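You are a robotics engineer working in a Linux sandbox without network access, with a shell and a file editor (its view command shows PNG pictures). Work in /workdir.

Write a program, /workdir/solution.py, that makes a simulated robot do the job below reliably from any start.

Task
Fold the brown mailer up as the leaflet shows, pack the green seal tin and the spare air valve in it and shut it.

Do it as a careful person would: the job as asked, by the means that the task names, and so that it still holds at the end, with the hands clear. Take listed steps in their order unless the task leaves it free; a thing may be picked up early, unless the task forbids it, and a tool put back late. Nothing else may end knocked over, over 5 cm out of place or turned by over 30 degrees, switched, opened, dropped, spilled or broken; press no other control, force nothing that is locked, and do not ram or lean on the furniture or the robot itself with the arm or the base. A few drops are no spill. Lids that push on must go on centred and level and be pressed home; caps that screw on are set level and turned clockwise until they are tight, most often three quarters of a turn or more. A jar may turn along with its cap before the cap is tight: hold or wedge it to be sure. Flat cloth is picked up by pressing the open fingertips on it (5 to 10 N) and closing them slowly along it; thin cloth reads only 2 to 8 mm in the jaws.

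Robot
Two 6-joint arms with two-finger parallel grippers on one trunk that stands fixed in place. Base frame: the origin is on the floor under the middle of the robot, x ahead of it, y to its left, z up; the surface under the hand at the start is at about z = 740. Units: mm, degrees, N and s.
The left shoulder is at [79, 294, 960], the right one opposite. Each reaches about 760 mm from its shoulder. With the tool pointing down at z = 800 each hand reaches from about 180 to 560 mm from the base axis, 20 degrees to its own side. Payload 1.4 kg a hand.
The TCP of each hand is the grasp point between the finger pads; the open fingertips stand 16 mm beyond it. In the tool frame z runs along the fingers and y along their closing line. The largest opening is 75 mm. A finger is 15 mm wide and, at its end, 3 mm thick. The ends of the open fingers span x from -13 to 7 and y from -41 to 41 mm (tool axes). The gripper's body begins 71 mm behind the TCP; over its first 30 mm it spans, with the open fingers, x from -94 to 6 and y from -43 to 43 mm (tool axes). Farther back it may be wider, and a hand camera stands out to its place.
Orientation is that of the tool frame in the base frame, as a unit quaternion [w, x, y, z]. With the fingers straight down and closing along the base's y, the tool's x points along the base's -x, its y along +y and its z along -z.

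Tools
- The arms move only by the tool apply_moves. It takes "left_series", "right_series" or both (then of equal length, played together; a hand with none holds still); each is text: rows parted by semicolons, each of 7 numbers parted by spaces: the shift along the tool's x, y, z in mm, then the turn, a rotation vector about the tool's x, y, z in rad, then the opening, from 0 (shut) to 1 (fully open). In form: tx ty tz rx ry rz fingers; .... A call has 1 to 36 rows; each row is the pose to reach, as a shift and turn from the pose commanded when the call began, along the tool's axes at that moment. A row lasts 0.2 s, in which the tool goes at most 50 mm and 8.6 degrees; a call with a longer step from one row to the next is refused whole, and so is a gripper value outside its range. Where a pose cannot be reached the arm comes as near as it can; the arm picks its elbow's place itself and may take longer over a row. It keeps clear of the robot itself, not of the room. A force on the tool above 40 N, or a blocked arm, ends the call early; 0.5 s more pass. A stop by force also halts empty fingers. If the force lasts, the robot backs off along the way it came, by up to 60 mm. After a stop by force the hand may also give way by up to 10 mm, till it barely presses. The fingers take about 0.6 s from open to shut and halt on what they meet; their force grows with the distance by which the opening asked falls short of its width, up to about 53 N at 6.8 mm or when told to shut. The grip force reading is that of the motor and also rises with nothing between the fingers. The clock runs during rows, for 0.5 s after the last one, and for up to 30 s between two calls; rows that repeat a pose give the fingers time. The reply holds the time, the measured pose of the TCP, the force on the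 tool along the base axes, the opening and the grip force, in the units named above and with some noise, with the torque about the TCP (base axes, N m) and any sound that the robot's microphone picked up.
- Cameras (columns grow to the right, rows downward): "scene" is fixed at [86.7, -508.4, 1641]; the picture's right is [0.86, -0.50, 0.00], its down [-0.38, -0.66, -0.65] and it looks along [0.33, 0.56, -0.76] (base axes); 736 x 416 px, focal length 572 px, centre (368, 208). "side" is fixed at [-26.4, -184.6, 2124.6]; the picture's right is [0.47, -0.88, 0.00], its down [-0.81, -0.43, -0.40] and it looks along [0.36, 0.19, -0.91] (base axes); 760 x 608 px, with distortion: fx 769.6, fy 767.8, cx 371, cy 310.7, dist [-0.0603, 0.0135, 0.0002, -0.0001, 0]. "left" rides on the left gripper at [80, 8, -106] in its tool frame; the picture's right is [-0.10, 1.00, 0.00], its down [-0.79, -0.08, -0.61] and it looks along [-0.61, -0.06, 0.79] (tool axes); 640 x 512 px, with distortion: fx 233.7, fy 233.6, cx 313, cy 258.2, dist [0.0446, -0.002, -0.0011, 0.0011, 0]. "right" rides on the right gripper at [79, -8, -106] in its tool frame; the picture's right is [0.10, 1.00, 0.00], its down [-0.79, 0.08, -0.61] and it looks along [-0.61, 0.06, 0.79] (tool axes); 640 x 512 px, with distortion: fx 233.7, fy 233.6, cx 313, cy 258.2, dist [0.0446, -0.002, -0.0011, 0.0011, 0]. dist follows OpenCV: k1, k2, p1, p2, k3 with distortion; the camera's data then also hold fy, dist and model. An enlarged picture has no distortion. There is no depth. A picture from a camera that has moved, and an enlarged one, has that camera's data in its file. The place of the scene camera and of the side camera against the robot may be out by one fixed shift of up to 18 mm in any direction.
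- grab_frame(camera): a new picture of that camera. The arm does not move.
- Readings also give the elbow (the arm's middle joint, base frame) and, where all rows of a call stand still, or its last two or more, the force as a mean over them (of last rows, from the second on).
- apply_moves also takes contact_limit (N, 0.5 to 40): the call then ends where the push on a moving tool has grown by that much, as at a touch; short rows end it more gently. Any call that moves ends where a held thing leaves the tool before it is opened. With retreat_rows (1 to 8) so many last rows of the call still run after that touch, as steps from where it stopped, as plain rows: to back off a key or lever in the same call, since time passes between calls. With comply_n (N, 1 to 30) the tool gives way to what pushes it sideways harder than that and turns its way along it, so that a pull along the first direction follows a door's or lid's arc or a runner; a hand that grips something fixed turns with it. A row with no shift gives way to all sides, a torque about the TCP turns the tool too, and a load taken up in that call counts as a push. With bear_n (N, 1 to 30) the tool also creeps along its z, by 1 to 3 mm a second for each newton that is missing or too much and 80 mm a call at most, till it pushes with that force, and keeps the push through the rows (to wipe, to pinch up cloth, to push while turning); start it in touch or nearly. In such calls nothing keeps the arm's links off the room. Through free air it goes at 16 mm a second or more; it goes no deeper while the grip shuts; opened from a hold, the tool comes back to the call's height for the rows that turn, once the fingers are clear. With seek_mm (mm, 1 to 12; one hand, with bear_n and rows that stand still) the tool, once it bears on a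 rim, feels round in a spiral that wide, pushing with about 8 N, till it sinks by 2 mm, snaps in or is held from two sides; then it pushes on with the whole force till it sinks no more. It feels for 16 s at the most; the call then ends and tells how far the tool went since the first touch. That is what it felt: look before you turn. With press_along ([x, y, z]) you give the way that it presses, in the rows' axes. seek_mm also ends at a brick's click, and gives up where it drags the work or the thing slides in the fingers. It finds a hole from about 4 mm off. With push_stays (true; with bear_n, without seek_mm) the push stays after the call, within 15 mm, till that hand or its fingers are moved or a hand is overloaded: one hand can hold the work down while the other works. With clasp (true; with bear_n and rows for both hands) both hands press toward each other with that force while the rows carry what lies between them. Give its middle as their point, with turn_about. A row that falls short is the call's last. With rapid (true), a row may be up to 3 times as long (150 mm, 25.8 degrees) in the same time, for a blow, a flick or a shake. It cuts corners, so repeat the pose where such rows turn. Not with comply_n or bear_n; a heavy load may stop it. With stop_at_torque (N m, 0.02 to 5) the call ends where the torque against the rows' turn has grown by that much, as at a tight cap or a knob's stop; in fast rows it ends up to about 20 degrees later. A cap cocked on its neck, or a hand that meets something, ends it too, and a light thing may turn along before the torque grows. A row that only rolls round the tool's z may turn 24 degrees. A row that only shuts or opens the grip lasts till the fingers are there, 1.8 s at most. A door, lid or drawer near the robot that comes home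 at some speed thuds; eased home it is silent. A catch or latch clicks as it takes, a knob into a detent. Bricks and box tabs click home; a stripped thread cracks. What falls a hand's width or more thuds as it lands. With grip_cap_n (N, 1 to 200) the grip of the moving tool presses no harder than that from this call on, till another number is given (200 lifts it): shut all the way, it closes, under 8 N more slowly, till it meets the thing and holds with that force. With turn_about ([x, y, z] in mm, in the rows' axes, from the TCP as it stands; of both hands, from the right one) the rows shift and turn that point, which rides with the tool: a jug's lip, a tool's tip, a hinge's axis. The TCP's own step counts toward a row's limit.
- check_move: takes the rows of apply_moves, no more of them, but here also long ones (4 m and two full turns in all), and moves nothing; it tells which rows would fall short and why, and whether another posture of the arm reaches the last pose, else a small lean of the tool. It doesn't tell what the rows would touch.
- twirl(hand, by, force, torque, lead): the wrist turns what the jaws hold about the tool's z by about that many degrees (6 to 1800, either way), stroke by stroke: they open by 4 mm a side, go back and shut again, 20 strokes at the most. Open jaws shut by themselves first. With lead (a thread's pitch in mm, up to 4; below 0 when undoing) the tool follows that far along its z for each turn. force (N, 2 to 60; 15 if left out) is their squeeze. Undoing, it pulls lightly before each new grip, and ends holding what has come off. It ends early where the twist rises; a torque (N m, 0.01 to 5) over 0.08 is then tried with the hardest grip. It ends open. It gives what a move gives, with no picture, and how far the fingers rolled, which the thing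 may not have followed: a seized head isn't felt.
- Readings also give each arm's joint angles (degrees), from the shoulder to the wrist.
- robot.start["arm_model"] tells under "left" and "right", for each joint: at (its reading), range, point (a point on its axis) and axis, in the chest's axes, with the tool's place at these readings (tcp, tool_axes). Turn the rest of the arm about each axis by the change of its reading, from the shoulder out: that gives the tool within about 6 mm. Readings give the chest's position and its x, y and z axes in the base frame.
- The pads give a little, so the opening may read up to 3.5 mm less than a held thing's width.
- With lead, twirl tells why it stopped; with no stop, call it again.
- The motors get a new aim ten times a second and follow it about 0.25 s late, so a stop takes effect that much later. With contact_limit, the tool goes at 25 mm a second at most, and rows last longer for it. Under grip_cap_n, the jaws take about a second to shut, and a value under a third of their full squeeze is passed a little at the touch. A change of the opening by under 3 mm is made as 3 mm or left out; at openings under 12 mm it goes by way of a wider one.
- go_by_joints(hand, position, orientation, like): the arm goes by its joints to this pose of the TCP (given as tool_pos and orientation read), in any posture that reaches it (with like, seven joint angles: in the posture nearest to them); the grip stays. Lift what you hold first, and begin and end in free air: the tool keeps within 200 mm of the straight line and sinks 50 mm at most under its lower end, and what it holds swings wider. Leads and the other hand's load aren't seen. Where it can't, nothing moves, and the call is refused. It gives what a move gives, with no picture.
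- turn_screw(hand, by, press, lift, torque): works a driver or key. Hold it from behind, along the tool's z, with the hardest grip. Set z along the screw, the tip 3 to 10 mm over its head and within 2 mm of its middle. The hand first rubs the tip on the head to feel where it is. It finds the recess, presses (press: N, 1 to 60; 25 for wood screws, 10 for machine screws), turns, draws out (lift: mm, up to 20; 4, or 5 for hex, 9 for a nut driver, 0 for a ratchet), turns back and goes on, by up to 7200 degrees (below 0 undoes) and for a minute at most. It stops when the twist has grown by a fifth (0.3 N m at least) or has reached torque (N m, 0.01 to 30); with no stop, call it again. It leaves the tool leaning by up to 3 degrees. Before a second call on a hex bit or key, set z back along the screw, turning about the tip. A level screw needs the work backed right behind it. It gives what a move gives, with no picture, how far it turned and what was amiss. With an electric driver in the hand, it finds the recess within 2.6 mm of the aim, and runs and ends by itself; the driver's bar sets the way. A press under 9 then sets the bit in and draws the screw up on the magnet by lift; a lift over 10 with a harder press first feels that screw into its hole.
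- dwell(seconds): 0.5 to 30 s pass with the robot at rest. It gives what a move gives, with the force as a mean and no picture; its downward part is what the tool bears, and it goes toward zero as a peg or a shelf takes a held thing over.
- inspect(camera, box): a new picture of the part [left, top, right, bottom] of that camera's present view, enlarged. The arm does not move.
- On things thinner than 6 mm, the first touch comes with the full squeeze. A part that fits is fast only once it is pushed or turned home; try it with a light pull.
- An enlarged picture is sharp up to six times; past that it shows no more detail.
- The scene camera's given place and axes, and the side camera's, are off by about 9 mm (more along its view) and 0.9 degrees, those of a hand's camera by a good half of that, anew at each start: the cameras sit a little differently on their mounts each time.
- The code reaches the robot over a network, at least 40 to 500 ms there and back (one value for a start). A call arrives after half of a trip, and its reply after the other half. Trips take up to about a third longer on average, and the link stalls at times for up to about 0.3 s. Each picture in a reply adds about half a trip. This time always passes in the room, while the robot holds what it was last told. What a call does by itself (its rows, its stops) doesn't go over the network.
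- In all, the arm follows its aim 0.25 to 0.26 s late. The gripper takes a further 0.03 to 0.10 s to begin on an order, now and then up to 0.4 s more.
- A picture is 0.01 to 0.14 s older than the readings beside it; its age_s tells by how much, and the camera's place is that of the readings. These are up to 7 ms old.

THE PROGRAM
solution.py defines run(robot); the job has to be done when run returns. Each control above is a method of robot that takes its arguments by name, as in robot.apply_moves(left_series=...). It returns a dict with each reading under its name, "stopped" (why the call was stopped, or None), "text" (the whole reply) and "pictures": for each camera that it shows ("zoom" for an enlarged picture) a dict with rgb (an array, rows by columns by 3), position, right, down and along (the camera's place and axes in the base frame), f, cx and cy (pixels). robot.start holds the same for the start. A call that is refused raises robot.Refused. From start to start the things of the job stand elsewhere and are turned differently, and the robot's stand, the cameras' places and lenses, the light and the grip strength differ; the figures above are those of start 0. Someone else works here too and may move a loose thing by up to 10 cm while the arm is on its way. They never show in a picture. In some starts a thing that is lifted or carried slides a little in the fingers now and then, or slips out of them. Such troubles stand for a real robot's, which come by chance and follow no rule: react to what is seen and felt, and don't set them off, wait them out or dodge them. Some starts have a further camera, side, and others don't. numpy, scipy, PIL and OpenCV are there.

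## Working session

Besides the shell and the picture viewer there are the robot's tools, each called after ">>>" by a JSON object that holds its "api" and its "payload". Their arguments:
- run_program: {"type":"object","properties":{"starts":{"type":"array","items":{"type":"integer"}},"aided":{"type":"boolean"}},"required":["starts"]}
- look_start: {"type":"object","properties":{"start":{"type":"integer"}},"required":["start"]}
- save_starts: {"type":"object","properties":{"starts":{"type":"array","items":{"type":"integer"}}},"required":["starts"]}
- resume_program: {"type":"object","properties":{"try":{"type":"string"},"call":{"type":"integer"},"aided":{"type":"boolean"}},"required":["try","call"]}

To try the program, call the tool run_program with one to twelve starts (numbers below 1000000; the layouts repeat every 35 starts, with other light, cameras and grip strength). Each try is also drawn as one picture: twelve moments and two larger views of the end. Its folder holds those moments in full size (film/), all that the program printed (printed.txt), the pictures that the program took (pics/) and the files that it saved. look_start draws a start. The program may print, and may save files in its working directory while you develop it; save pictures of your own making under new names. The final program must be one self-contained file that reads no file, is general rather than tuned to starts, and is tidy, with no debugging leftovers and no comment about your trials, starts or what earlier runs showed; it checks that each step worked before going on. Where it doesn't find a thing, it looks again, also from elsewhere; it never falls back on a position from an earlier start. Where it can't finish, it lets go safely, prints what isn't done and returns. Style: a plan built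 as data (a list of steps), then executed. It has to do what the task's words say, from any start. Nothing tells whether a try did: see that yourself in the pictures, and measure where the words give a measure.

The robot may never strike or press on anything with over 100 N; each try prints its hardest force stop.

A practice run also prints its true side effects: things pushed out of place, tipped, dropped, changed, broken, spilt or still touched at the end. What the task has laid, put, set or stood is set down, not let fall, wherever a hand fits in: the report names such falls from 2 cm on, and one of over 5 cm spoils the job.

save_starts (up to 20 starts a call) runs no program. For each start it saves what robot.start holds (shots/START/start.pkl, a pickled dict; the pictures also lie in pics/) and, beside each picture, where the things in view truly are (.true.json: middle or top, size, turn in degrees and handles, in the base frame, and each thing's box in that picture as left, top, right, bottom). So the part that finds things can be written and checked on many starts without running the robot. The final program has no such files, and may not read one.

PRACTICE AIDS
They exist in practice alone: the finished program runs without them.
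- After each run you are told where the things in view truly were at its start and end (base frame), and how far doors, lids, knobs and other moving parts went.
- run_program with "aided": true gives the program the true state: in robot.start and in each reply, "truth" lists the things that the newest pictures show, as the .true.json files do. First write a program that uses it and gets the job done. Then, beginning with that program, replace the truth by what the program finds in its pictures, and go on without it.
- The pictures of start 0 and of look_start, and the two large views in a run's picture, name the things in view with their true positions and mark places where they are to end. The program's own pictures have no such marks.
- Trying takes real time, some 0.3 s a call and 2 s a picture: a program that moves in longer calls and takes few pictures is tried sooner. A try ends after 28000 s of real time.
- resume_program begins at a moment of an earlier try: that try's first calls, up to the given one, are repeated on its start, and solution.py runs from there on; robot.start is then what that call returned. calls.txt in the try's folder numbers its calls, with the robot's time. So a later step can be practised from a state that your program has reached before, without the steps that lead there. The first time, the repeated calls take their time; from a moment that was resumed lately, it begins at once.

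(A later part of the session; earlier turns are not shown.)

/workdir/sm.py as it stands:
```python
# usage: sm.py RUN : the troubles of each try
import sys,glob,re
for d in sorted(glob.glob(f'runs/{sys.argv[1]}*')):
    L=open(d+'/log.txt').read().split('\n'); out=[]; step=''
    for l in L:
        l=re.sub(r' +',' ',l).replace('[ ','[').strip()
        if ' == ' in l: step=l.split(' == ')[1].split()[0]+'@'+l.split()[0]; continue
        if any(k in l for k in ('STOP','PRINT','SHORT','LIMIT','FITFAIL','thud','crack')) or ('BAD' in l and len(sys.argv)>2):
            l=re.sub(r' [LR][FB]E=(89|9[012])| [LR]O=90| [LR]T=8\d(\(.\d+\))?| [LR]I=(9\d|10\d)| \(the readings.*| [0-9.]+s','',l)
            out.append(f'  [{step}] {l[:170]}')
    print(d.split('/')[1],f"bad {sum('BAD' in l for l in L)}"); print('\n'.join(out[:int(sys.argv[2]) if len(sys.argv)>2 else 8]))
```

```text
truly, at the end (base frame, mm): brown mailer middle [445.0, -20.0, 741.0], turned -112.0 degrees; green seal tin middle [451.0, 2.0, 751.0], turned 76.0 degrees; brown mailer inside top [449.0, -21.0, 743.0], turned -112.0 degrees; spare air valve middle [430.0, -52.0, 752.0], turned -22.0 degrees; brown mailer right wall top middle [411.0, -103.0, 803.0], turned to 83.7 degrees (shut 90.0, open 0.0); brown mailer right outer wall middle [410.0, -106.0, 772.0], turned to 89.6 degrees (shut 90.0, open 0.0); brown mailer right front ear middle [384.0, -92.0, 771.0], turned to 89.4 degrees (shut 90.0, open 0.0); brown mailer right inner wall middle [412.0, -100.0, 774.0], turned to 95.6 degrees (shut 90.0, open 0.0); brown mailer right lid wing middle [416.0, -95.0, 778.0], turned to 94.7 degrees (shut 90.0, open 0.0); brown mailer right back ear middle [437.0, -114.0, 770.0], turned to 89.5 degrees (shut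 90.0, open 0.0); brown mailer left front ear middle [453.0, 75.0, 771.0], turned to 89.5 degrees (shut 90.0, open 0.0); brown mailer left wall top middle [480.0, 63.0, 803.0], turned to 80.4 degrees (shut 90.0, open 0.0); brown mailer left outer wall middle [481.0, 66.0, 772.0], turned to 89.6 degrees (shut 90.0, open 0.0); brown mailer left inner wall middle [478.0, 60.0, 774.0], turned to 98.8 degrees (shut 90.0, open 0.0); brown mailer left lid wing middle [477.0, 53.0, 778.0], turned to 95.2 degrees (shut 90.0, open 0.0); brown mailer front wall middle [397.0, 0.0, 772.0], turned to 89.2 degrees (shut 90.0, open 0.0)
truly, parts that move: brown mailer right inner wall turns from 90 (shut) to 0 (open) degrees: -0 at the start, -0.1 to 108.7 on the way, 95.6 at the end; brown mailer right wall top turns from 90 (shut) to 0 (open) degrees: -0 at the start, -0.1 to 98.7 on the way, 83.7 at the end; brown mailer right outer wall turns from 90 (shut) to 0 (open) degrees: -0 at the start, -1.8 to 90.4 on the way, 89.6 at the end; brown mailer right front ear turns from 90 (shut) to 0 (open) degrees: -0 at the start, -20.9 to 165.1 on the way, 89.4 at the end; brown mailer right back ear turns from 90 (shut) to 0 (open) degrees: 0 at the start, -0.1 to 150.1 on the way, 89.5 at the end; brown mailer front wall turns from 90 (shut) to 0 (open) degrees: 0 at the start, -2.2 to 145.6 on the way, 89.2 at the end; brown mailer left front ear turns from 90 (shut) to 0 (open) degrees: -0 at the start, -20.9 to 165.1 on the way, 89.5 at the end; brown mailer right lid wing turns from 90 (shut) to 0 (open) degrees: 0 at the start, 0 to 161.6 on the way, 94.7 at the end
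DONE 878s

start 27: the program ran to its end; ended at 991 s after 578 calls; force stops 0; side effects: none; picture: runs/142_start27/film.png
truly, at the start (base frame, mm): brown mailer middle [319.0, 9.0, 741.0], turned -111.0 degrees; green seal tin middle [302.0, 305.0, 748.0], turned 34.0 degrees; brown mailer inside top [323.0, 8.0, 743.0], turned -111.0 degrees; spare air valve middle [460.0, -228.0, 749.0], turned 169.0 degrees; brown mailer left front ear middle [284.0, 143.0, 741.0], turned to -0.0 degrees (shut 90.0, open 0.0); brown mailer left outer wall middle [363.0, 125.0, 741.0], turned to -0.0 degrees (shut 90.0, open 0.0); brown mailer left wall top middle [375.0, 157.0, 741.0], turned to -0.0 degrees (shut 90.0, open 0.0); brown mailer left inner wall middle [387.0, 188.0, 741.0], turned to -0.0 degrees (shut 90.0, open 0.0); brown mailer front wall middle [243.0, 38.0, 741.0], turned to 0.0 degrees (shut 90.0, open 0.0); brown mailer left back ear middle [434.0, 86.0, 741.0], turned to 0.0 degrees (shut 90.0, open 0.0); brown mailer back wall middle [396.0, -20.0, 741.0], turned to -0.0 degrees (shut 90.0, open 0.0); brown mailer left lid wing middle [508.0, 49.0, 741.0], turned to 0.0 degrees (shut 90.0, open 0.0); brown mailer right front ear middle [204.0, -67.0, 741.0], turned to -0.0 degrees (shut 90.0, open 0.0); brown mailer right outer wall middle [275.0, -107.0, 741.0], turned to -0.0 degrees (shut 90.0, open 0.0); brown mailer lid middle [471.0, -48.0, 741.0], turned to -0.0 degrees (shut 90.0, open 0.0); brown mailer right back ear middle [355.0, -124.0, 741.0], turned to 0.0 degrees (shut 90.0, open 0.0)
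truly, at the end (base frame, mm): brown mailer middle [444.0, 6.0, 741.0], turned -109.0 degrees; green seal tin middle [450.0, 32.0, 751.0], turned 55.0 degrees; brown mailer inside top [448.0, 5.0, 743.0], turned -109.0 degrees; spare air valve middle [432.0, -29.0, 752.0], turned -19.0 degrees; brown mailer right wall top middle [414.0, -79.0, 803.0], turned to 84.0 degrees (shut 90.0, open 0.0); brown mailer right outer wall middle [413.0, -82.0, 772.0], turned to 89.6 degrees (shut 90.0, open 0.0); brown mailer right front ear middle [386.0, -69.0, 771.0], turned to 89.4 degrees (shut 90.0, open 0.0); brown mailer right inner wall middle [415.0, -76.0, 774.0], turned to 95.2 degrees (shut 90.0, open 0.0); brown mailer right lid wing middle [419.0, -70.0, 778.0], turned to 94.8 degrees (shut 90.0, open 0.0); brown mailer right back ear middle [441.0, -89.0, 770.0], turned to 89.5 degrees (shut 90.0, open 0.0); brown mailer left front ear middle [446.0, 101.0, 771.0], turned to 89.5 degrees (shut 90.0, open 0.0); brown mailer left wall top middle [474.0, 91.0, 803.0], turned to 80.5 degrees (shut 90.0, open 0.0); brown mailer left outer wall middle [475.0, 94.0, 772.0], turned to 89.6 degrees (shut 90.0, open 0.0); brown mailer left inner wall middle [473.0, 87.0, 774.0], turned to 98.8 degrees (shut 90.0, open 0.0); brown mailer left lid wing middle [472.0, 81.0, 778.0], turned to 95.8 degrees (shut 90.0, open 0.0); brown mailer front wall middle [395.0, 23.0, 772.0], turned to 89.2 degrees (shut 90.0, open 0.0)
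truly, parts that move: brown mailer left front ear turns from 90 (shut) to 0 (open) degrees: -0 at the start, -22.4 to 165.8 on the way, 89.5 at the end; brown mailer left outer wall turns from 90 (shut) to 0 (open) degrees: -0 at the start, -1.4 to 90.4 on the way, 89.6 at the end; brown mailer left wall top turns from 90 (shut) to 0 (open) degrees: -0 at the start, -0 to 99.3 on the way, 80.5 at the end; brown mailer left inner wall turns from 90 (shut) to 0 (open) degrees: -0 at the start, -0 to 111.1 on the way, 98.8 at the end; brown mailer front wall turns from 90 (shut) to 0 (open) degrees: 0 at the start, -4.8 to 146.2 on the way, 89.2 at the end; brown mailer left back ear turns from 90 (shut) to 0 (open) degrees: 0 at the start, -0.2 to 155.9 on the way, 89.5 at the end; brown mailer back wall turns from 90 (shut) to 0 (open) degrees: -0 at the start, -0 to 137 on the way, 91.2 at the end; brown mailer left lid wing turns from 90 (shut) to 0 (open) degrees: 0 at the start, 0 to 162.1 on the way, 95.8 at the end
pack the valve: the valve is not in the jaws
fold the left wing: the wing springs back too far
DONE 990s

start 28: the program ran to its end; ended at 800 s after 494 calls; force stops 0; side effects: none; picture: runs/142_start28/film.png
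truly, at the start (base frame, mm): brown mailer middle [399.0, 3.0, 741.0], turned -129.0 degrees; green seal tin middle [481.0, 292.0, 748.0], turned -169.0 degrees; brown mailer inside top [402.0, 0.0, 743.0], turned -129.0 degrees; spare air valve middle [271.0, -236.0, 749.0], turned 94.0 degrees; brown mailer right outer wall middle [321.0, -94.0, 741.0], turned to -0.0 degrees (shut 90.0, open 0.0); brown mailer right wall top middle [300.0, -120.0, 741.0], turned to -0.0 degrees (shut 90.0, open 0.0); brown mailer right inner wall middle [280.0, -146.0, 741.0], turned to -0.0 degrees (shut 90.0, open 0.0); brown mailer left front ear middle [407.0, 141.0, 741.0], turned to -0.0 degrees (shut 90.0, open 0.0); brown mailer right back ear middle [391.0, -135.0, 741.0], turned to 0.0 degrees (shut 90.0, open 0.0); brown mailer right front ear middle [266.0, -35.0, 741.0], turned to -0.0 degrees (shut 90.0, open 0.0); brown mailer front wall middle [335.0, 54.0, 741.0], turned to 0.0 degrees (shut 90.0, open 0.0); brown mailer back wall middle [463.0, -49.0, 741.0], turned to -0.0 degrees (shut 90.0, open 0.0); brown mailer left outer wall middle [477.0, 99.0, 741.0], turned to -0.0 degrees (shut 90.0, open 0.0); brown mailer right lid wing middle [460.0, -180.0, 741.0], turned to 0.0 degrees (shut 90.0, open 0.0); brown mailer left wall top middle [498.0, 126.0, 741.0], turned to -0.0 degrees (shut 90.0, open 0.0); brown mailer left inner wall middle [518.0, 152.0, 741.0], turned to -0.0 degrees (shut 90.0, open 0.0)
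truly, at the end (base frame, mm): brown mailer middle [417.0, 8.0, 741.0], turned -87.0 degrees; green seal tin middle [419.0, 35.0, 751.0], turned -175.0 degrees; brown mailer inside top [421.0, 8.0, 743.0], turned -87.0 degrees; spare air valve middle [424.0, -25.0, 752.0], turned 4.0 degrees; brown mailer left lid wing middle [442.0, 89.0, 852.0], turned to 97.0 degrees (shut 90.0, open 0.0); brown mailer right lid wing middle [450.0, -71.0, 852.0], turned to 92.4 degrees (shut 90.0, open 0.0); brown mailer left wall top middle [412.0, 98.0, 803.0], turned to 80.8 degrees (shut 90.0, open 0.0); brown mailer right wall top middle [422.0, -82.0, 803.0], turned to 82.5 degrees (shut 90.0, open 0.0); brown mailer left front ear middle [383.0, 97.0, 771.0], turned to 89.5 degrees (shut 90.0, open 0.0); brown mailer right front ear middle [393.0, -83.0, 771.0], turned to 89.4 degrees (shut 90.0, open 0.0); brown mailer left outer wall middle [412.0, 102.0, 772.0], turned to 89.6 degrees (shut 90.0, open 0.0); brown mailer left inner wall middle [413.0, 94.0, 774.0], turned to 98.4 degrees (shut 90.0, open 0.0); brown mailer right outer wall middle [423.0, -85.0, 772.0], turned to 89.6 degrees (shut 90.0, open 0.0); brown mailer right inner wall middle [422.0, -78.0, 774.0], turned to 96.8 degrees (shut 90.0, open 0.0); brown mailer tuck flap middle [467.0, 11.0, 929.0], turned to -0.4 degrees (shut 90.0, open 0.0); brown mailer left back ear middle [441.0, 100.0, 771.0], turned to 89.5 degrees (shut 90.0, open 0.0)
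truly, parts that move: brown mailer right outer wall turns from 90 (shut) to 0 (open) degrees: -0 at the start, -2 to 90.4 on the way, 89.6 at the end; brown mailer right wall top turns from 90 (shut) to 0 (open) degrees: -0 at the start, -0.1 to 98.5 on the way, 82.5 at the end; brown mailer right inner wall turns from 90 (shut) to 0 (open) degrees: -0 at the start, -0.1 to 110.7 on the way, 96.8 at the end; brown mailer left front ear turns from 90 (shut) to 0 (open) degrees: -0 at the start, -21.3 to 165.4 on the way, 89.5 at the end; brown mailer right back ear turns from 90 (shut) to 0 (open) degrees: 0 at the start, -0.1 to 152 on the way, 89.4 at the end; brown mailer right front ear turns from 90 (shut) to 0 (open) degrees: -0 at the start, -21.3 to 164.3 on the way, 89.4 at the end; brown mailer front wall turns from 90 (shut) to 0 (open) degrees: 0 at the start, -6.3 to 145.8 on the way, 89.5 at the end; brown mailer back wall turns from 90 (shut) to 0 (open) degrees: -0 at the start, -0 to 136.9 on the way, 89.9 at the end
fold the left wing: the wing springs back too far
fold the left wing: the wing springs back too far
fold the left wing: the wing springs back too far
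NOT DONE 16 fold the left wing

start 29: the program ran to its end; ended at 888 s after 546 calls; force stops 0; side effects: none; picture: runs/142_start29/film.png
truly, at the start (base frame, mm): brown mailer middle [479.0, -64.0, 741.0], turned 42.0 degrees; green seal tin middle [459.0, 358.0, 748.0], turned -131.0 degrees; brown mailer inside top [476.0, -61.0, 743.0], turned 42.0 degrees; spare air valve middle [514.0, -292.0, 749.0], turned -132.0 degrees; brown mailer tuck flap middle [318.0, 113.0, 741.0], turned to -0.0 degrees (shut 90.0, open 0.0); brown mailer lid middle [370.0, 56.0, 741.0], turned to -0.0 degrees (shut 90.0, open 0.0); brown mailer right lid wing middle [447.0, 126.0, 741.0], turned to 0.0 degrees (shut 90.0, open 0.0); brown mailer left lid wing middle [293.0, -14.0, 741.0], turned to 0.0 degrees (shut 90.0, open 0.0); brown mailer back wall middle [424.0, -3.0, 741.0], turned to -0.0 degrees (shut 90.0, open 0.0); brown mailer right back ear middle [508.0, 71.0, 741.0], turned to 0.0 degrees (shut 90.0, open 0.0); brown mailer left back ear middle [341.0, -80.0, 741.0], turned to 0.0 degrees (shut 90.0, open 0.0); brown mailer right outer wall middle [571.0, 19.0, 741.0], turned to -0.0 degrees (shut 90.0, open 0.0); brown mailer left outer wall middle [387.0, -147.0, 741.0], turned to -0.0 degrees (shut 90.0, open 0.0); brown mailer right wall top middle [596.0, 42.0, 741.0], turned to -0.0 degrees (shut 90.0, open 0.0); brown mailer left wall top middle [362.0, -170.0, 741.0], turned to -0.0 degrees (shut 90.0, open 0.0); brown mailer left inner wall middle [338.0, -192.0, 741.0], turned to -0.0 degrees (shut 90.0, open 0.0)
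truly, at the end (base frame, mm): brown mailer middle [456.0, -20.0, 741.0], turned -108.0 degrees; green seal tin middle [467.0, 4.0, 751.0], turned -144.0 degrees; brown mailer inside top [459.0, -21.0, 743.0], turned -108.0 degrees; spare air valve middle [439.0, -50.0, 752.0], turned 159.0 degrees; brown mailer right wall top middle [427.0, -105.0, 803.0], turned to 85.3 degrees (shut 90.0, open 0.0); brown mailer right front ear middle [400.0, -96.0, 771.0], turned to 89.5 degrees (shut 90.0, open 0.0); brown mailer right outer wall middle [426.0, -108.0, 772.0], turned to 89.6 degrees (shut 90.0, open 0.0); brown mailer right inner wall middle [429.0, -102.0, 773.0], turned to 94.0 degrees (shut 90.0, open 0.0); brown mailer right lid wing middle [432.0, -96.0, 778.0], turned to 94.9 degrees (shut 90.0, open 0.0); brown mailer right back ear middle [454.0, -114.0, 770.0], turned to 89.5 degrees (shut 90.0, open 0.0); brown mailer left wall top middle [484.0, 66.0, 803.0], turned to 81.8 degrees (shut 90.0, open 0.0); brown mailer left outer wall middle [485.0, 69.0, 772.0], turned to 89.6 degrees (shut 90.0, open 0.0); brown mailer left inner wall middle [482.0, 63.0, 774.0], turned to 97.5 degrees (shut 90.0, open 0.0); brown mailer left lid wing middle [482.0, 56.0, 778.0], turned to 94.4 degrees (shut 90.0, open 0.0); brown mailer lid middle [456.0, -20.0, 800.0], turned to 91.5 degrees (shut 90.0, open 0.0); brown mailer front wall middle [406.0, -3.0, 772.0], turned to 89.2 degrees (shut 90.0, open 0.0)
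truly, parts that move: brown mailer tuck flap turns from 90 (shut) to 0 (open) degrees: -0 at the start, -0.8 to 115.6 on the way, 88.1 at the end; brown mailer lid turns from 90 (shut) to 0 (open) degrees: -0 at the start, -1.1 to 91.5 on the way, 91.5 at the end; brown mailer right lid wing turns from 90 (shut) to 0 (open) degrees: 0 at the start, 0 to 162.4 on the way, 94.9 at the end; brown mailer left lid wing turns from 90 (shut) to 0 (open) degrees: 0 at the start, 0 to 161.7 on the way, 94.4 at the end; brown mailer back wall turns from 90 (shut) to 0 (open) degrees: -0 at the start, -0 to 136.2 on the way, 91.2 at the end; brown mailer right back ear turns from 90 (shut) to 0 (open) degrees: 0 at the start, -0.1 to 157.4 on the way, 89.5 at the end; brown mailer left back ear turns from 90 (shut) to 0 (open) degrees: 0 at the start, -0.1 to 154.8 on the way, 89.5 at the end; brown mailer right outer wall turns from 90 (shut) to 0 (open) degrees: -0 at the start, -1.4 to 90.4 on the way, 89.6 at the end
raise the back wall: the mailer does not look as it should
DONE 888s

start 30: the program ran to its end; ended at 952 s after 535 calls; force stops 2, the hardest at 40 N; side effects: none; picture: runs/142_start30/film.png
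truly, at the start (base frame, mm): brown mailer middle [440.0, 57.0, 741.0], turned -81.0 degrees; green seal tin middle [500.0, 421.0, 748.0], turned -48.0 degrees; brown mailer inside top [444.0, 57.0, 743.0], turned -81.0 degrees; spare air valve middle [576.0, -81.0, 749.0], turned 7.0 degrees; brown mailer left front ear middle [342.0, 155.0, 741.0], turned to -0.0 degrees (shut 90.0, open 0.0); brown mailer left wall top middle [415.0, 213.0, 741.0], turned to -0.0 degrees (shut 90.0, open 0.0); brown mailer left inner wall middle [409.0, 245.0, 741.0], turned to -0.0 degrees (shut 90.0, open 0.0); brown mailer left outer wall middle [420.0, 179.0, 741.0], turned to -0.0 degrees (shut 90.0, open 0.0); brown mailer left back ear middle [501.0, 181.0, 741.0], turned to 0.0 degrees (shut 90.0, open 0.0); brown mailer front wall middle [359.0, 44.0, 741.0], turned to 0.0 degrees (shut 90.0, open 0.0); brown mailer back wall middle [521.0, 70.0, 741.0], turned to -0.0 degrees (shut 90.0, open 0.0); brown mailer left lid wing middle [584.0, 185.0, 741.0], turned to 0.0 degrees (shut 90.0, open 0.0); brown mailer right front ear middle [378.0, -67.0, 741.0], turned to -0.0 degrees (shut 90.0, open 0.0); brown mailer lid middle [600.0, 82.0, 741.0], turned to -0.0 degrees (shut 90.0, open 0.0); brown mailer right outer wall middle [459.0, -66.0, 741.0], turned to -0.0 degrees (shut 90.0, open 0.0); brown mailer right back ear middle [537.0, -42.0, 741.0], turned to 0.0 degrees (shut 90.0, open 0.0)
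truly, at the end (base frame, mm): brown mailer middle [441.0, -31.0, 741.0], turned -111.0 degrees; green seal tin middle [447.0, -8.0, 751.0], turned -69.0 degrees; brown mailer inside top [445.0, -33.0, 743.0], turned -111.0 degrees; spare air valve middle [430.0, -64.0, 752.0], turned -21.0 degrees; brown mailer right wall top middle [408.0, -115.0, 803.0], turned to 83.6 degrees (shut 90.0, open 0.0); brown mailer right front ear middle [381.0, -104.0, 771.0], turned to 89.5 degrees (shut 90.0, open 0.0); brown mailer right outer wall middle [407.0, -118.0, 772.0], turned to 89.6 degrees (shut 90.0, open 0.0); brown mailer right inner wall middle [410.0, -112.0, 774.0], turned to 95.7 degrees (shut 90.0, open 0.0); brown mailer right lid wing middle [413.0, -106.0, 778.0], turned to 94.8 degrees (shut 90.0, open 0.0); brown mailer right back ear middle [435.0, -126.0, 770.0], turned to 89.5 degrees (shut 90.0, open 0.0); brown mailer left front ear middle [447.0, 63.0, 771.0], turned to 89.5 degrees (shut 90.0, open 0.0); brown mailer left wall top middle [474.0, 53.0, 803.0], turned to 79.7 degrees (shut 90.0, open 0.0); brown mailer left outer wall middle [476.0, 56.0, 772.0], turned to 89.6 degrees (shut 90.0, open 0.0); brown mailer left inner wall middle [473.0, 49.0, 774.0], turned to 99.5 degrees (shut 90.0, open 0.0); brown mailer left lid wing middle [472.0, 43.0, 778.0], turned to 94.8 degrees (shut 90.0, open 0.0); brown mailer front wall middle [393.0, -12.0, 772.0], turned to 89.2 degrees (shut 90.0, open 0.0)
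truly, parts that move: brown mailer left front ear turns from 90 (shut) to 0 (open) degrees: -0 at the start, -19.8 to 164.8 on the way, 89.5 at the end; brown mailer left wall top turns from 90 (shut) to 0 (open) degrees: -0 at the start, -0 to 99.6 on the way, 79.7 at the end; brown mailer left inner wall turns from 90 (shut) to 0 (open) degrees: -0 at the start, -0 to 111.9 on the way, 99.5 at the end; brown mailer left outer wall turns from 90 (shut) to 0 (open) degrees: -0 at the start, -2.2 to 90.4 on the way, 89.6 at the end; brown mailer left back ear turns from 90 (shut) to 0 (open) degrees: 0 at the start, -0.1 to 149.2 on the way, 89.5 at the end; brown mailer front wall turns from 90 (shut) to 0 (open) degrees: 0 at the start, -4.9 to 145.2 on the way, 89.2 at the end; brown mailer back wall turns from 90 (shut) to 0 (open) degrees: -0 at the start, -0 to 136.7 on the way, 91.2 at the end; brown mailer left lid wing turns from 90 (shut) to 0 (open) degrees: 0 at the start, 0 to 161.7 on the way, 94.8 at the end
raise the back wall: stopped in row 3 (left hand): the force on the tool passed its limit at 40 N (the readings are from after the stop); the commanded pose is now the measured one
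raise the back wall: stopped in row 4 (left hand): the force on the tool passed its limit at 40 N (the readings are from after the stop); the commanded pose is now the measured one
DONE 951s

start 31: the program ran to its end; ended at 976 s after 595 calls; force stops 0; side effects: none; picture: runs/142_start31/film.png
truly, at the start (base frame, mm): brown mailer middle [419.0, -37.0, 741.0], turned 47.0 degrees; green seal tin middle [404.0, 312.0, 748.0], turned -4.0 degrees; brown mailer inside top [416.0, -34.0, 743.0], turned 47.0 degrees; spare air valve middle [396.0, -347.0, 749.0], turned 24.0 degrees; brown mailer left outer wall middle [335.0, -128.0, 741.0], turned to -0.0 degrees (shut 90.0, open 0.0); brown mailer left wall top middle [312.0, -153.0, 741.0], turned to -0.0 degrees (shut 90.0, open 0.0); brown mailer left inner wall middle [289.0, -177.0, 741.0], turned to -0.0 degrees (shut 90.0, open 0.0); brown mailer left back ear middle [284.0, -65.0, 741.0], turned to 0.0 degrees (shut 90.0, open 0.0); brown mailer left front ear middle [402.0, -174.0, 741.0], turned to -0.0 degrees (shut 90.0, open 0.0); brown mailer lid middle [301.0, 74.0, 741.0], turned to -0.0 degrees (shut 90.0, open 0.0); brown mailer right lid wing middle [372.0, 150.0, 741.0], turned to 0.0 degrees (shut 90.0, open 0.0); brown mailer tuck flap middle [244.0, 126.0, 741.0], turned to -0.0 degrees (shut 90.0, open 0.0); brown mailer left lid wing middle [229.0, -3.0, 741.0], turned to 0.0 degrees (shut 90.0, open 0.0); brown mailer back wall middle [359.0, 19.0, 741.0], turned to -0.0 degrees (shut 90.0, open 0.0); brown mailer right back ear middle [437.0, 100.0, 741.0], turned to 0.0 degrees (shut 90.0, open 0.0); brown mailer front wall middle [479.0, -93.0,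 741.0], turned to 0.0 degrees (shut 90.0, open 0.0)
truly, at the end (base frame, mm): brown mailer middle [443.0, -4.0, 741.0], turned -109.0 degrees; brown mailer inside top [447.0, -5.0, 743.0], turned -109.0 degrees; spare air valve middle [431.0, -34.0, 752.0], turned -18.0 degrees; brown mailer right wall top middle [414.0, -89.0, 803.0], turned to 84.2 degrees (shut 90.0, open 0.0); brown mailer right front ear middle [386.0, -79.0, 771.0], turned to 89.4 degrees (shut 90.0, open 0.0); brown mailer right outer wall middle [413.0, -92.0, 772.0], turned to 89.6 degrees (shut 90.0, open 0.0); brown mailer right inner wall middle [415.0, -85.0, 774.0], turned to 95.1 degrees (shut 90.0, open 0.0); brown mailer right lid wing middle [418.0, -80.0, 778.0], turned to 94.5 degrees (shut 90.0, open 0.0); brown mailer right back ear middle [441.0, -98.0, 770.0], turned to 89.5 degrees (shut 90.0, open 0.0); brown mailer left front ear middle [445.0, 91.0, 771.0], turned to 89.5 degrees (shut 90.0, open 0.0); brown mailer left wall top middle [473.0, 82.0, 803.0], turned to 79.9 degrees (shut 90.0, open 0.0); brown mailer left outer wall middle [474.0, 85.0, 772.0], turned to 89.6 degrees (shut 90.0, open 0.0); brown mailer left inner wall middle [471.0, 78.0, 774.0], turned to 99.3 degrees (shut 90.0, open 0.0); brown mailer left lid wing middle [470.0, 72.0, 778.0], turned to 95.1 degrees (shut 90.0, open 0.0); brown mailer front wall middle [394.0, 13.0, 772.0], turned to 89.2 degrees (shut 90.0, open 0.0); brown mailer tuck flap middle [397.0, 12.0, 771.0], turned to 88.3 degrees (shut 90.0, open 0.0)
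truly, parts that move: brown mailer left outer wall turns from 90 (shut) to 0 (open) degrees: -0 at the start, -1.3 to 90.4 on the way, 89.6 at the end; brown mailer left wall top turns from 90 (shut) to 0 (open) degrees: -0 at the start, -0 to 99.6 on the way, 79.9 at the end; brown mailer left inner wall turns from 90 (shut) to 0 (open) degrees: -0 at the start, -0 to 111.3 on the way, 99.3 at the end; brown mailer left back ear turns from 90 (shut) to 0 (open) degrees: 0 at the start, -0.2 to 158.6 on the way, 89.5 at the end; brown mailer left front ear turns from 90 (shut) to 0 (open) degrees: -0 at the start, -21.7 to 165.2 on the way, 89.5 at the end; brown mailer lid turns from 90 (shut) to 0 (open) degrees: -0 at the start, -1.2 to 91.5 on the way, 91.3 at the end; brown mailer right lid wing turns from 90 (shut) to 0 (open) degrees: 0 at the start, 0 to 161.4 on the way, 94.5 at the end; brown mailer tuck flap turns from 90 (shut) to 0 (open) degrees: -0 at the start, -0.6 to 130 on the way, 88.3 at the end
pack the valve: the valve is not in the jaws
pack the valve: the valve is not in the jaws
DONE 976s

start 34: the program ran to its end; ended at 773 s after 510 calls; force stops 0; side effects: none; picture: runs/142_start34/film.png
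truly, at the start (base frame, mm): brown mailer middle [275.0, 27.0, 741.0], turned -107.0 degrees; green seal tin middle [394.0, 297.0, 748.0], turned 74.0 degrees; brown mailer inside top [279.0, 26.0, 743.0], turned -107.0 degrees; spare air valve middle [466.0, -250.0, 749.0], turned 15.0 degrees; leaflet middle [588.0, 402.0, 873.0], turned -90.0 degrees; brown mailer left inner wall middle [330.0, 210.0, 741.0], turned to -0.0 degrees (shut 90.0, open 0.0); brown mailer right inner wall middle [219.0, -155.0, 741.0], turned to -0.0 degrees (shut 90.0, open 0.0); brown mailer left wall top middle [321.0, 178.0, 741.0], turned to -0.0 degrees (shut 90.0, open 0.0); brown mailer right lid wing middle [400.0, -120.0, 741.0], turned to 0.0 degrees (shut 90.0, open 0.0); brown mailer right wall top middle [229.0, -124.0, 741.0], turned to -0.0 degrees (shut 90.0, open 0.0); brown mailer right back ear middle [319.0, -104.0, 741.0], turned to 0.0 degrees (shut 90.0, open 0.0)
truly, at the end (base frame, mm): brown mailer middle [443.0, -1.0, 741.0], turned -111.0 degrees; green seal tin middle [454.0, 22.0, 751.0], turned 52.0 degrees; brown mailer inside top [447.0, -3.0, 743.0], turned -111.0 degrees; spare air valve middle [437.0, -34.0, 752.0], turned -20.0 degrees; brown mailer right wall top middle [411.0, -86.0, 803.0], turned to 82.2 degrees (shut 90.0, open 0.0); brown mailer right outer wall middle [410.0, -89.0, 772.0], turned to 89.6 degrees (shut 90.0, open 0.0); brown mailer right inner wall middle [413.0, -82.0, 774.0], turned to 97.0 degrees (shut 90.0, open 0.0); brown mailer right lid wing middle [416.0, -77.0, 778.0], turned to 95.0 degrees (shut 90.0, open 0.0); brown mailer right back ear middle [438.0, -96.0, 770.0], turned to 89.5 degrees (shut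 90.0, open 0.0); brown mailer left front ear middle [447.0, 93.0, 771.0], turned to 89.5 degrees (shut 90.0, open 0.0); brown mailer left wall top middle [475.0, 83.0, 803.0], turned to 79.7 degrees (shut 90.0, open 0.0); brown mailer left outer wall middle [476.0, 86.0, 772.0], turned to 89.6 degrees (shut 90.0, open 0.0); brown mailer left inner wall middle [473.0, 80.0, 774.0], turned to 99.6 degrees (shut 90.0, open 0.0); brown mailer left lid wing middle [472.0, 73.0, 778.0], turned to 94.8 degrees (shut 90.0, open 0.0); brown mailer front wall middle [394.0, 17.0, 772.0], turned to 89.2 degrees (shut 90.0, open 0.0); brown mailer tuck flap middle [397.0, 16.0, 771.0], turned to 88.1 degrees (shut 90.0, open 0.0)
truly, parts that move: brown mailer left inner wall turns from 90 (shut) to 0 (open) degrees: -0 at the start, -0 to 111.4 on the way, 99.6 at the end; brown mailer right inner wall turns from 90 (shut) to 0 (open) degrees: -0 at the start, -0.1 to 110.5 on the way, 97 at the end; brown mailer left wall top turns from 90 (shut) to 0 (open) degrees: -0 at the start, -0 to 99.3 on the way, 79.7 at the end; brown mailer right lid wing turns from 90 (shut) to 0 (open) degrees: 0 at the start, 0 to 162.3 on the way, 95 at the end; brown mailer right wall top turns from 90 (shut) to 0 (open) degrees: -0 at the start, -0.1 to 98.9 on the way, 82.2 at the end; brown mailer right back ear turns from 90 (shut) to 0 (open) degrees: 0 at the start, -0.1 to 148.7 on the way, 89.5 at the end; brown mailer left outer wall turns from 90 (shut) to 0 (open) degrees: -0 at the start, -1.7 to 90.4 on the way, 89.6 at the end; brown mailer left front ear turns from 90 (shut) to 0 (open) degrees: -0 at the start, -19.3 to 165.4 on the way, 89.5 at the end
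DONE 772s
```

```bash
cd /workdir && python3 sm.py 142
```

```text
142_start21 bad 12
  [4@146] 168 252 PRINT raise the back wall: the mailer does not look as it should
  [19@527] 536 886 PRINT DONE
142_start22 bad 0
  [0@0] 43 72 PRINT find the blank and calibrate: the pictures of the blank disagree
  [2@117] 138 220 PRINT make room: the tin: the tin is still in the way
  [2@117] 166 253 PRINT make room: the tin: the tin is still in the way
  [2@117] 193 285 PRINT make room: the tin: the tin is still in the way
  [2@117] 217 313 PRINT make room: the tin: the tin is still in the way
  [2@117] 240 340 PRINT make room: the tin: the tin is still in the way
  [2@117] 243 345 PRINT NOT DONE 2 make room: the tin
142_start23 bad 3
  [4@189] 210 302 PRINT raise the back wall: the mailer does not look as it should
  [4@189] 229 332 PRINT raise the back wall: the mailer does not look as it should
  [4@189] 248 362 PRINT raise the back wall: the mailer does not look as it should
  [4@189] 254 371 PRINT NOT DONE 4 raise the back wall
142_start24 bad 9
  [19@536] 545 996 PRINT DONE
142_start25 bad 2
  [1@45] 63 109 LIMIT tightness:1323 right joint 3 [1.5 82.1 13.2 57.1 0.5 -0.9]
  [9@270] 282 526 STOP roll_side:1668 stopped in row 3 (right hand): the held thing left the tool; the commanded pose is now the measured one
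  [10@283] 289 538 STOP click_side:1682 stopped in row 3 (right hand): the force on the tool passed its limit at 40 N
  [10@283] 289 538 PRINT lock the right side: stopped in row 3 (right hand): the force on the tool passed its limit at 40 N
  [10@283] 295 548 PRINT NOT DONE 10 lock the right side
142_start26 bad 11
  [19@481] 490 878 PRINT DONE
142_start27 bad 14
  [9@264] 277 502 STOP roll_side:1668 stopped in row 3 (right hand): the held thing left the tool; the commanded pose is now the measured one
  [13@325] 350 620 STOP put_in:1400 stopped in row 8 (right hand): the held thing left the tool; the commanded pose is now the measured one
  [13@325] 356 627 PRINT pack the valve: the valve is not in the jaws
  [13@325] 390 674 LIMIT tightness:1323 right joint 6 [-36.4 50.6 75.7 73.8 22.3 -138.8]
  [16@460] 482 838 PRINT fold the left wing: the wing springs back too far
  [19@569] 578 990 PRINT DONE
142_start28 bad 14
  [1@45] 63 95 LIMIT tightness:1323 right joint 6 [-26.7 37.9 98.4 60.8 20.7 -127.4]
  [16@405] 428 689 PRINT fold the left wing: the wing springs back too far
  [16@405] 458 739 PRINT fold the left wing: the wing springs back too far
  [16@405] 488 791 PRINT fold the left wing: the wing springs back too far
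  [16@405] 494 800 PRINT NOT DONE 16 fold the left wing
142_start29 bad 10
  [4@161] 181 273 PRINT raise the back wall: the mailer does not look as it should
  [10@318] 319 544 STOP click_side:1678 stopped in row 3 (right hand): the held thing left the tool; the commanded pose is now the measured one
  [19@537] 546 888 PRINT DONE
142_start30 bad 9
  [1@45] 63 105 LIMIT tightness:1323 right joint 3 [22.9 82.7 12.6 61.5 -12.3 20.8]
  [4@133] 154 251 STOP scoop_front_edge:1550 stopped in row 3 (left hand): the force on the tool passed its limit at 40 N
  [4@133] 154 251 PRINT raise the back wall: stopped in row 3 (left hand): the force on the tool passed its limit at 40 N
  [4@133] 173 280 STOP scoop_front_edge:1550 stopped in row 4 (left hand): the force on the tool passed its limit at 40 N
  [4@133] 173 280 PRINT raise the back wall: stopped in row 4 (left hand): the force on the tool passed its limit at 40 N
  [4@133] 195 317 LIMIT raise_back:1508 left joint 3 [-57.8 80.8 12.8 61.6 3.7 -65.8]
  [4@133] 197 324 LIMIT raise_back:1510 left joint 3 [-58.3 81.2 12.9 63.2 4.7 -65.9]
  [19@526] 535 951 PRINT DONE
142_start31 bad 15
  [13@344] 367 625 STOP pick:1309 stopped in row 3 (right hand): the held thing left the tool; the commanded pose is now the measured one
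  [13@344] 371 629 PRINT pack the valve: the valve is not in the jaws
  [13@344] 404 675 PRINT pack the valve: the valve is not in the jaws
  [19@586] 595 976 PRINT DONE
142_start34 bad 9
  [19@501] 510 772 PRINT DONE
```

```bash
cd /workdir; c(){ sed -E 's/ +/ /g; s/\[ /[/g; s/ [LR][FB]E=(89|9[012])| [LR]O=90| [LR]T=8[0-9]| [LR]I=(9[0-9]|10[0-9])//g' | cut -c1-210; }; echo 22; sed -n 1,14p runs/142_start22/log.txt | c; for s in 21 23 29 30; do echo $s; sed -n '/== 4 /,/== 5 /p' runs/142_start$s/log.txt | c; done; echo 25; sed -n '/== 8 /,$p' runs/142_start25/log.txt | c; echo 28;  sed -n '/== 15 /,$p' runs/142_start28/log.txt | c | head -20
```

```text
22
 0 0 == 0 find the blank and calibrate
 43 72 PRINT find the blank and calibrate: the pictures of the blank disagree
 94 159 miss [1.1 1.6 0.6 2. 0.6 0.9 1.2 1.4 2.5 2.1 0.8 1.2 1.3 1.8 0.8 1.7 1.4] room 300.0 [636. 280. 740.] 2.0 [[410, -45, 183], [415, -130, -89], [415, -5, -90], [415, -5, -89], [437, -19, -110]] blank [482
 94 159 == 1 make room: the valve
 96 162 find valve [455.0, -147.0] err [-6.6 -3.8] 1
 98 164 find valve [455.0, -147.0] err [-2. -5.] 2
 116 189 find valve [391.0, -421.0] err [-8.7 -5. ] 5
 117 193 == 2 make room: the tin
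 119 196 find tin [543.0, 441.0] err [-4.5 1.8] 
 121 197 find tin [543.0, 441.0] err [-3.4 5.1] 
 138 220 find tin [390.0, 288.0] err [-6.2 2.3] 
 138 220 PRINT make room: the tin: the tin is still in the way
 146 230 find tin [390.0, 288.0] err [-3. 2.5] 
 148 231 find tin [390.0, 288.0] err [-4.5 2.3] 
21
 146 217 == 4 raise the back wall
 148 217 loc raise_back:1490 [419 -43 -176] err [-2 -3 0] back=-0(-0) mis 0.00 
 153 227 loc raise_back:1495 [419 -43 -176] err [-3 -2 0] back=-0(-2) mis 0.01 
 163 243 loc raise_back:1495 [419 -43 -176] err [-3 -2 0] back=7(-0) mis 0.01 
 168 252 loc scoop_front_edge:1552 [419 -43 -176] err [-3 -6 -1] front=5 back=33(+4) mis 0.16 BAD
 168 252 PRINT raise the back wall: the mailer does not look as it should
 177 266 loc raise_back:1490 [408 -93 -175] err [-3 -1 0] back=11(-1) mis 0.00 
 182 274 loc raise_back:1495 [408 -93 -175] err [-3 -3 0] back=11(-2) mis 0.06 
 187 284 loc scoop_front_edge:1552 [408 -92 -175] err [-7 -7 0] front=3 back=34(+3) mis 0.08 BAD
 196 305 loc raise_back:1516 [410 -126 -177] err [-2 -3 0] back=71(-0) mis 0.02 
 196 305 == 5 raise the front wall
23
 189 268 == 4 raise the back wall
 191 268 loc raise_back:1490 [428 -45 -175] err [0 -2 0] back=-0(-0) mis 0.00 
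 196 278 loc raise_back:1495 [428 -45 -175] err [-1 -3 0] back=-0(-2) mis 0.01 
 205 292 loc raise_back:1495 [428 -45 -175] err [-1 -2 0] back=7(-0) mis 0.01 
 210 302 loc scoop_front_edge:1552 [428 -45 -175] err [-2 -7 -1] front=5 back=33(+2) mis 0.16 BAD
 210 302 PRINT raise the back wall: the mailer does not look as it should
 219 314 loc raise_back:1490 [425 -88 -174] err [-1 -2 0] back=12(-1) mis 0.00 
 224 322 loc raise_back:1495 [425 -88 -174] err [-1 -4 0] back=12(-1) mis 0.04 
 229 332 loc scoop_front_edge:1552 [425 -88 -174] err [-2 -8 -1] front=3 back=34(+5) mis 0.16 BAD
 229 332 PRINT raise the back wall: the mailer does not look as it should
 238 345 loc raise_back:1490 [422 -131 -174] err [0 -2 0] back=13(-1) mis 0.00 
 243 353 loc raise_back:1495 [422 -131 -174] err [0 -4 0] back=13(-1) mis 0.05 
 248 362 loc scoop_front_edge:1552 [422 -131 -174] err [-2 -9 -1] back=35(+4) mis 0.17 BAD
 248 362 PRINT raise the back wall: the mailer does not look as it should
 254 371 PRINT NOT DONE 4 raise the back wall
29
 161 240 == 4 raise the back wall
 164 242 loc raise_back:1490 [428 -36 -175] err [-1 1 0] back=-0(-0) mis 0.00 
 169 251 loc raise_back:1495 [428 -35 -175] err [-1 0 0] back=-0(-2) mis 0.01 
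 176 264 loc raise_back:1495 [428 -35 -175] err [-1 1 0] back=8(-0) mis 0.03 
 181 273 loc scoop_front_edge:1552 [428 -34 -175] err [-3 -3 0] back=33(+4) front=5 mis 0.19 BAD
 181 273 PRINT raise the back wall: the mailer does not look as it should
 190 287 loc raise_back:1490 [422 -75 -175] err [-1 -1 0] back=12(-0) mis 0.00 
 195 295 loc raise_back:1495 [422 -75 -175] err [-1 0 0] back=12(+1) mis 0.07 BAD
 200 304 loc scoop_front_edge:1552 [422 -75 -175] err [-1 -1 0] back=34(+1) front=3 mis 0.03 
 209 325 loc raise_back:1516 [423 -102 -175] err [0 -2 0] back=71(-0) mis 0.02 
 209 325 == 5 raise the front wall
30
 133 214 == 4 raise the back wall
 135 214 loc raise_back:1490 [400 -56 -174] err [4 -3 0] back=-0(-0) mis 0.00 
 140 226 loc raise_back:1495 [401 -56 -174] err [2 -2 0] back=-0(-1) mis 0.01 
 151 244 loc raise_back:1495 [401 -55 -174] err [3 -1 0] back=8(-0) mis 0.01 
 154 251 STOP scoop_front_edge:1550 stopped in row 3 (left hand): the force on the tool passed its limit at 40 N (the readings are from after the 
 154 251 PRINT raise the back wall: stopped in row 3 (left hand): the force on the tool passed its limit at 40 N (the readings are from after the stop); the commanded pose is now the measured one
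 165 265 loc raise_back:1490 [397 -96 -174] err [4 -2 0] back=7(-1) mis 0.00 
 170 273 loc raise_back:1495 [397 -96 -174] err [3 -3 0] back=7(-2) mis 0.01 
 173 280 STOP scoop_front_edge:1550 stopped in row 4 (left hand): the force on the tool passed its limit at 40 N (the readings are from after the 
 173 280 PRINT raise the back wall: stopped in row 4 (left hand): the force on the tool passed its limit at 40 N (the readings are from after the stop); the commanded pose is now the measured one
 184 294 loc raise_back:1490 [394 -136 -174] err [5 -2 0] back=8(-1) mis 0.00 
 189 303 loc raise_back:1495 [394 -136 -174] err [4 -3 0] back=7(-2) mis 0.02 
 194 314 loc scoop_front_edge:1552 [394 -136 -174] err [4 -8 -1] front=5 back=32(+4) mis 0.13 BAD
 195 317 LIMIT raise_back:1508 left joint 3 [-57.8 80.8 12.8 61.6 3.7 -65.8]
 197 324 LIMIT raise_back:1510 left joint 3 [-58.3 81.2 12.9 63.2 4.7 -65.9]
 203 336 loc raise_back:1516 [390 -164 -174] err [6 -3 0] back=63(-0) mis 0.02 
 203 336 == 5 raise the front wall
25
 244 460 == 8 hold both walls upright
 258 481 loc square_walls:1635 [438 1 -87] err [-1 0 0] back=89(-1) front=86 mis 0.03 
 270 500 loc square_walls:1646 [438 1 -88] err [-1 1 1] back=89(-1) RBE=88 front=86 mis 0.02 
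 270 500 == 9 roll the right side in
 279 518 loc roll_side:1666 [437 1 -91] err [-1 3 1] front=83 RFE=97 mis 0.07 BAD
 279 518 loc roll_side:1666 [437 1 -91] err [-1 3 1] front=83 RFE=97 mis 0.07 BAD
 282 526 STOP roll_side:1668 stopped in row 3 (right hand): the held thing left the tool; the commanded pose is now the measured one
 283 527 == 10 lock the right side
 289 538 STOP click_side:1682 stopped in row 3 (right hand): the force on the tool passed its limit at 40 N (the readings are from after the
 289 538 PRINT lock the right side: stopped in row 3 (right hand): the force on the tool passed its limit at 40 N (the readings are from after the stop); the commanded pose is now the measured one
 295 548 PRINT NOT DONE 10 lock the right side
28
 388 609 == 15 fold the right wing
 390 609 loc bring:1152 [411 12 -87] err [0 1 0] mis 0.02 
 405 646 loc fold_wing:1738 [415 10 -86] err [-1 0 0] RW=92(+7) mis 0.01 
 405 646 == 16 fold the left wing
 407 646 loc bring:1152 [415 10 -86] err [-1 1 0] RW=92 mis 0.01 
 428 689 loc fold_wing:1738 [416 10 -86] err [-1 0 -1] RW=92 LW=94(-40) mis 0.01 BAD
 428 689 PRINT fold the left wing: the wing springs back too far
 437 698 loc bring:1152 [416 10 -86] err [-1 0 -1] RW=92 LW=94 mis 0.02 
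 458 739 loc fold_wing:1738 [416 7 -86] err [0 1 -1] RW=92 LW=96(-41) mis 0.01 BAD
 458 739 PRINT fold the left wing: the wing springs back too far
 467 748 loc bring:1152 [416 7 -86] err [0 1 -1] RW=92 LW=96 mis 0.02 
 488 791 loc fold_wing:1738 [417 8 -87] err [0 1 0] RW=92 LW=97(-49) mis 0.01 BAD
 488 791 PRINT fold the left wing: the wing springs back too far
 494 800 PRINT NOT DONE 16 fold the left wing
```

```bash
cd /workdir && cat rf.py; cat x/t.py; cat x/e.py; cat lg.sh
```

```text
# development: refits the saved locates offline
exec(open('/workdir/L.py').read())
import os
def records(run):
    for d in sorted(glob.glob(f'/workdir/runs/{run}*')):
        if not os.path.exists(d+'/locates.pkl'): continue
        pics=sorted(f for f in glob.glob(d+'/pics/*.png') if not os.path.basename(f).startswith('000'))
        for i,r in enumerate(pickle.load(open(d+'/locates.pkl','rb'))):
            r['id']=f"{d.split('/')[-1]}#{i}"; r['pics']=[pics[c-1] for c,*_ in r['views']]; yield r
def views(r):
    out=[]
    for f,(c,h,place,q,*more) in zip(r['pics'],r['views']):
        assert f.endswith(h+'.png'),(f,h)
        p=json.load(open(f[:-4]+'.json')); p['rgb']=cv2.imread(f)[...,::-1]; v=View(p); v.place=place; v.doubt=more[0] if more else 1; out.append(v)
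    return out
def guess(r):
    g=r['guess'][2]; return Mailer(g['place'],g['angles'],g['tipped'])
# generic tracer: set T=(functions), TH=(hands), TNM=(angle names), SPLIT, CAM
T=(); TH=HANDS; TNM=(); SPLIT=True; CAM='scene'
def tr(tag):
    b, m = JOB.body, JOB.mailer
    SPY.grab_frame(camera=CAM)
    F = lambda h: (vec(*b.reply[h + '_wrist_force']) @ m.axes).round().astype(int)
    if 'gauge' not in JOB.__dict__: JOB.gauge = m.place - SPY.place(m.tipped); JOB.gauge[2] = wrap(JOB.gauge[2])
    P = Mailer(SPY.place(m.tipped)); P.place += JOB.__dict__.get('gauge', 0)
    log(tag, *[f"{h[0]}{P.local(b.pose(h).tip).round().astype(int)} lag{(b.lag(h) @ m.axes).round().astype(int)} F{F(h)} g{b.gap(h):.0f}" for h in TH],
        *[f"{abbr(n)}={SPY.truth[n]['now']:.0f}" + ('' if SPY.fresh(n) else '?') for n in TNM if n in SPY.truth], 'd', m.local(P.point((0, 0, 0)))[:2].round().astype(int), f"{wrap(P.place[2] - m.place[2]):.0f}", f"t{SPY.truth['brown mailer']['tilt']}" if not m.tipped and SPY.truth['brown mailer']['tilt'] > 1 else '')
def move_split(self, paths, *a, **k):
    c = caller()
    if not (c and c.split(':')[0] in T and inspect.currentframe().f_back.f_code.co_name != 'settle'): return _move(self, paths, *a, **k)
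    paths = {h: p if isinstance(p, list) else [p] for h, p in paths.items()}; n = max(map(len, paths.values()))
    if not SPLIT or n == 1:
        _move(self, paths, *a, **k); return tr(c[-4:])
    for i in range(n):
        _move(self, {h: p[min(i, len(p) - 1)] for h, p in paths.items()}, *a, **(k if i == n - 1 else {**k, 'hold': 0})); tr(f'{c[-4:]}.{i}')
Body.move = move_split
_settle=Body.settle
def settle(self,*hands,**k):
    L=[]; mv=self.move; c=caller()
    def spy(*a,**kk):
        L.append(round(float(np.linalg.norm(self.lag(hands[0]))),1)); return _move(self,*a,**kk)
    self.move=spy
    _settle(self,*hands,**k); del self.move
    log('settle',c,hands[0][0],L,round(float(np.linalg.norm(self.lag(hands[0]))),1),self.arms[hands[0]].trim)
Body.settle=settle
#!/bin/bash
# usage: lg.sh [n-last-runs] : compact logs
for d in $(ls -d runs/* | tail -${1:-1}); do echo "## $d"; cut -c1-230 $d/log.txt | sed -E 's/ [LR][FB]E=(89|9[012])//g; s/  +/ /g; s/\[ /[/g; s/ [0-9.]+s *$//'; done
```

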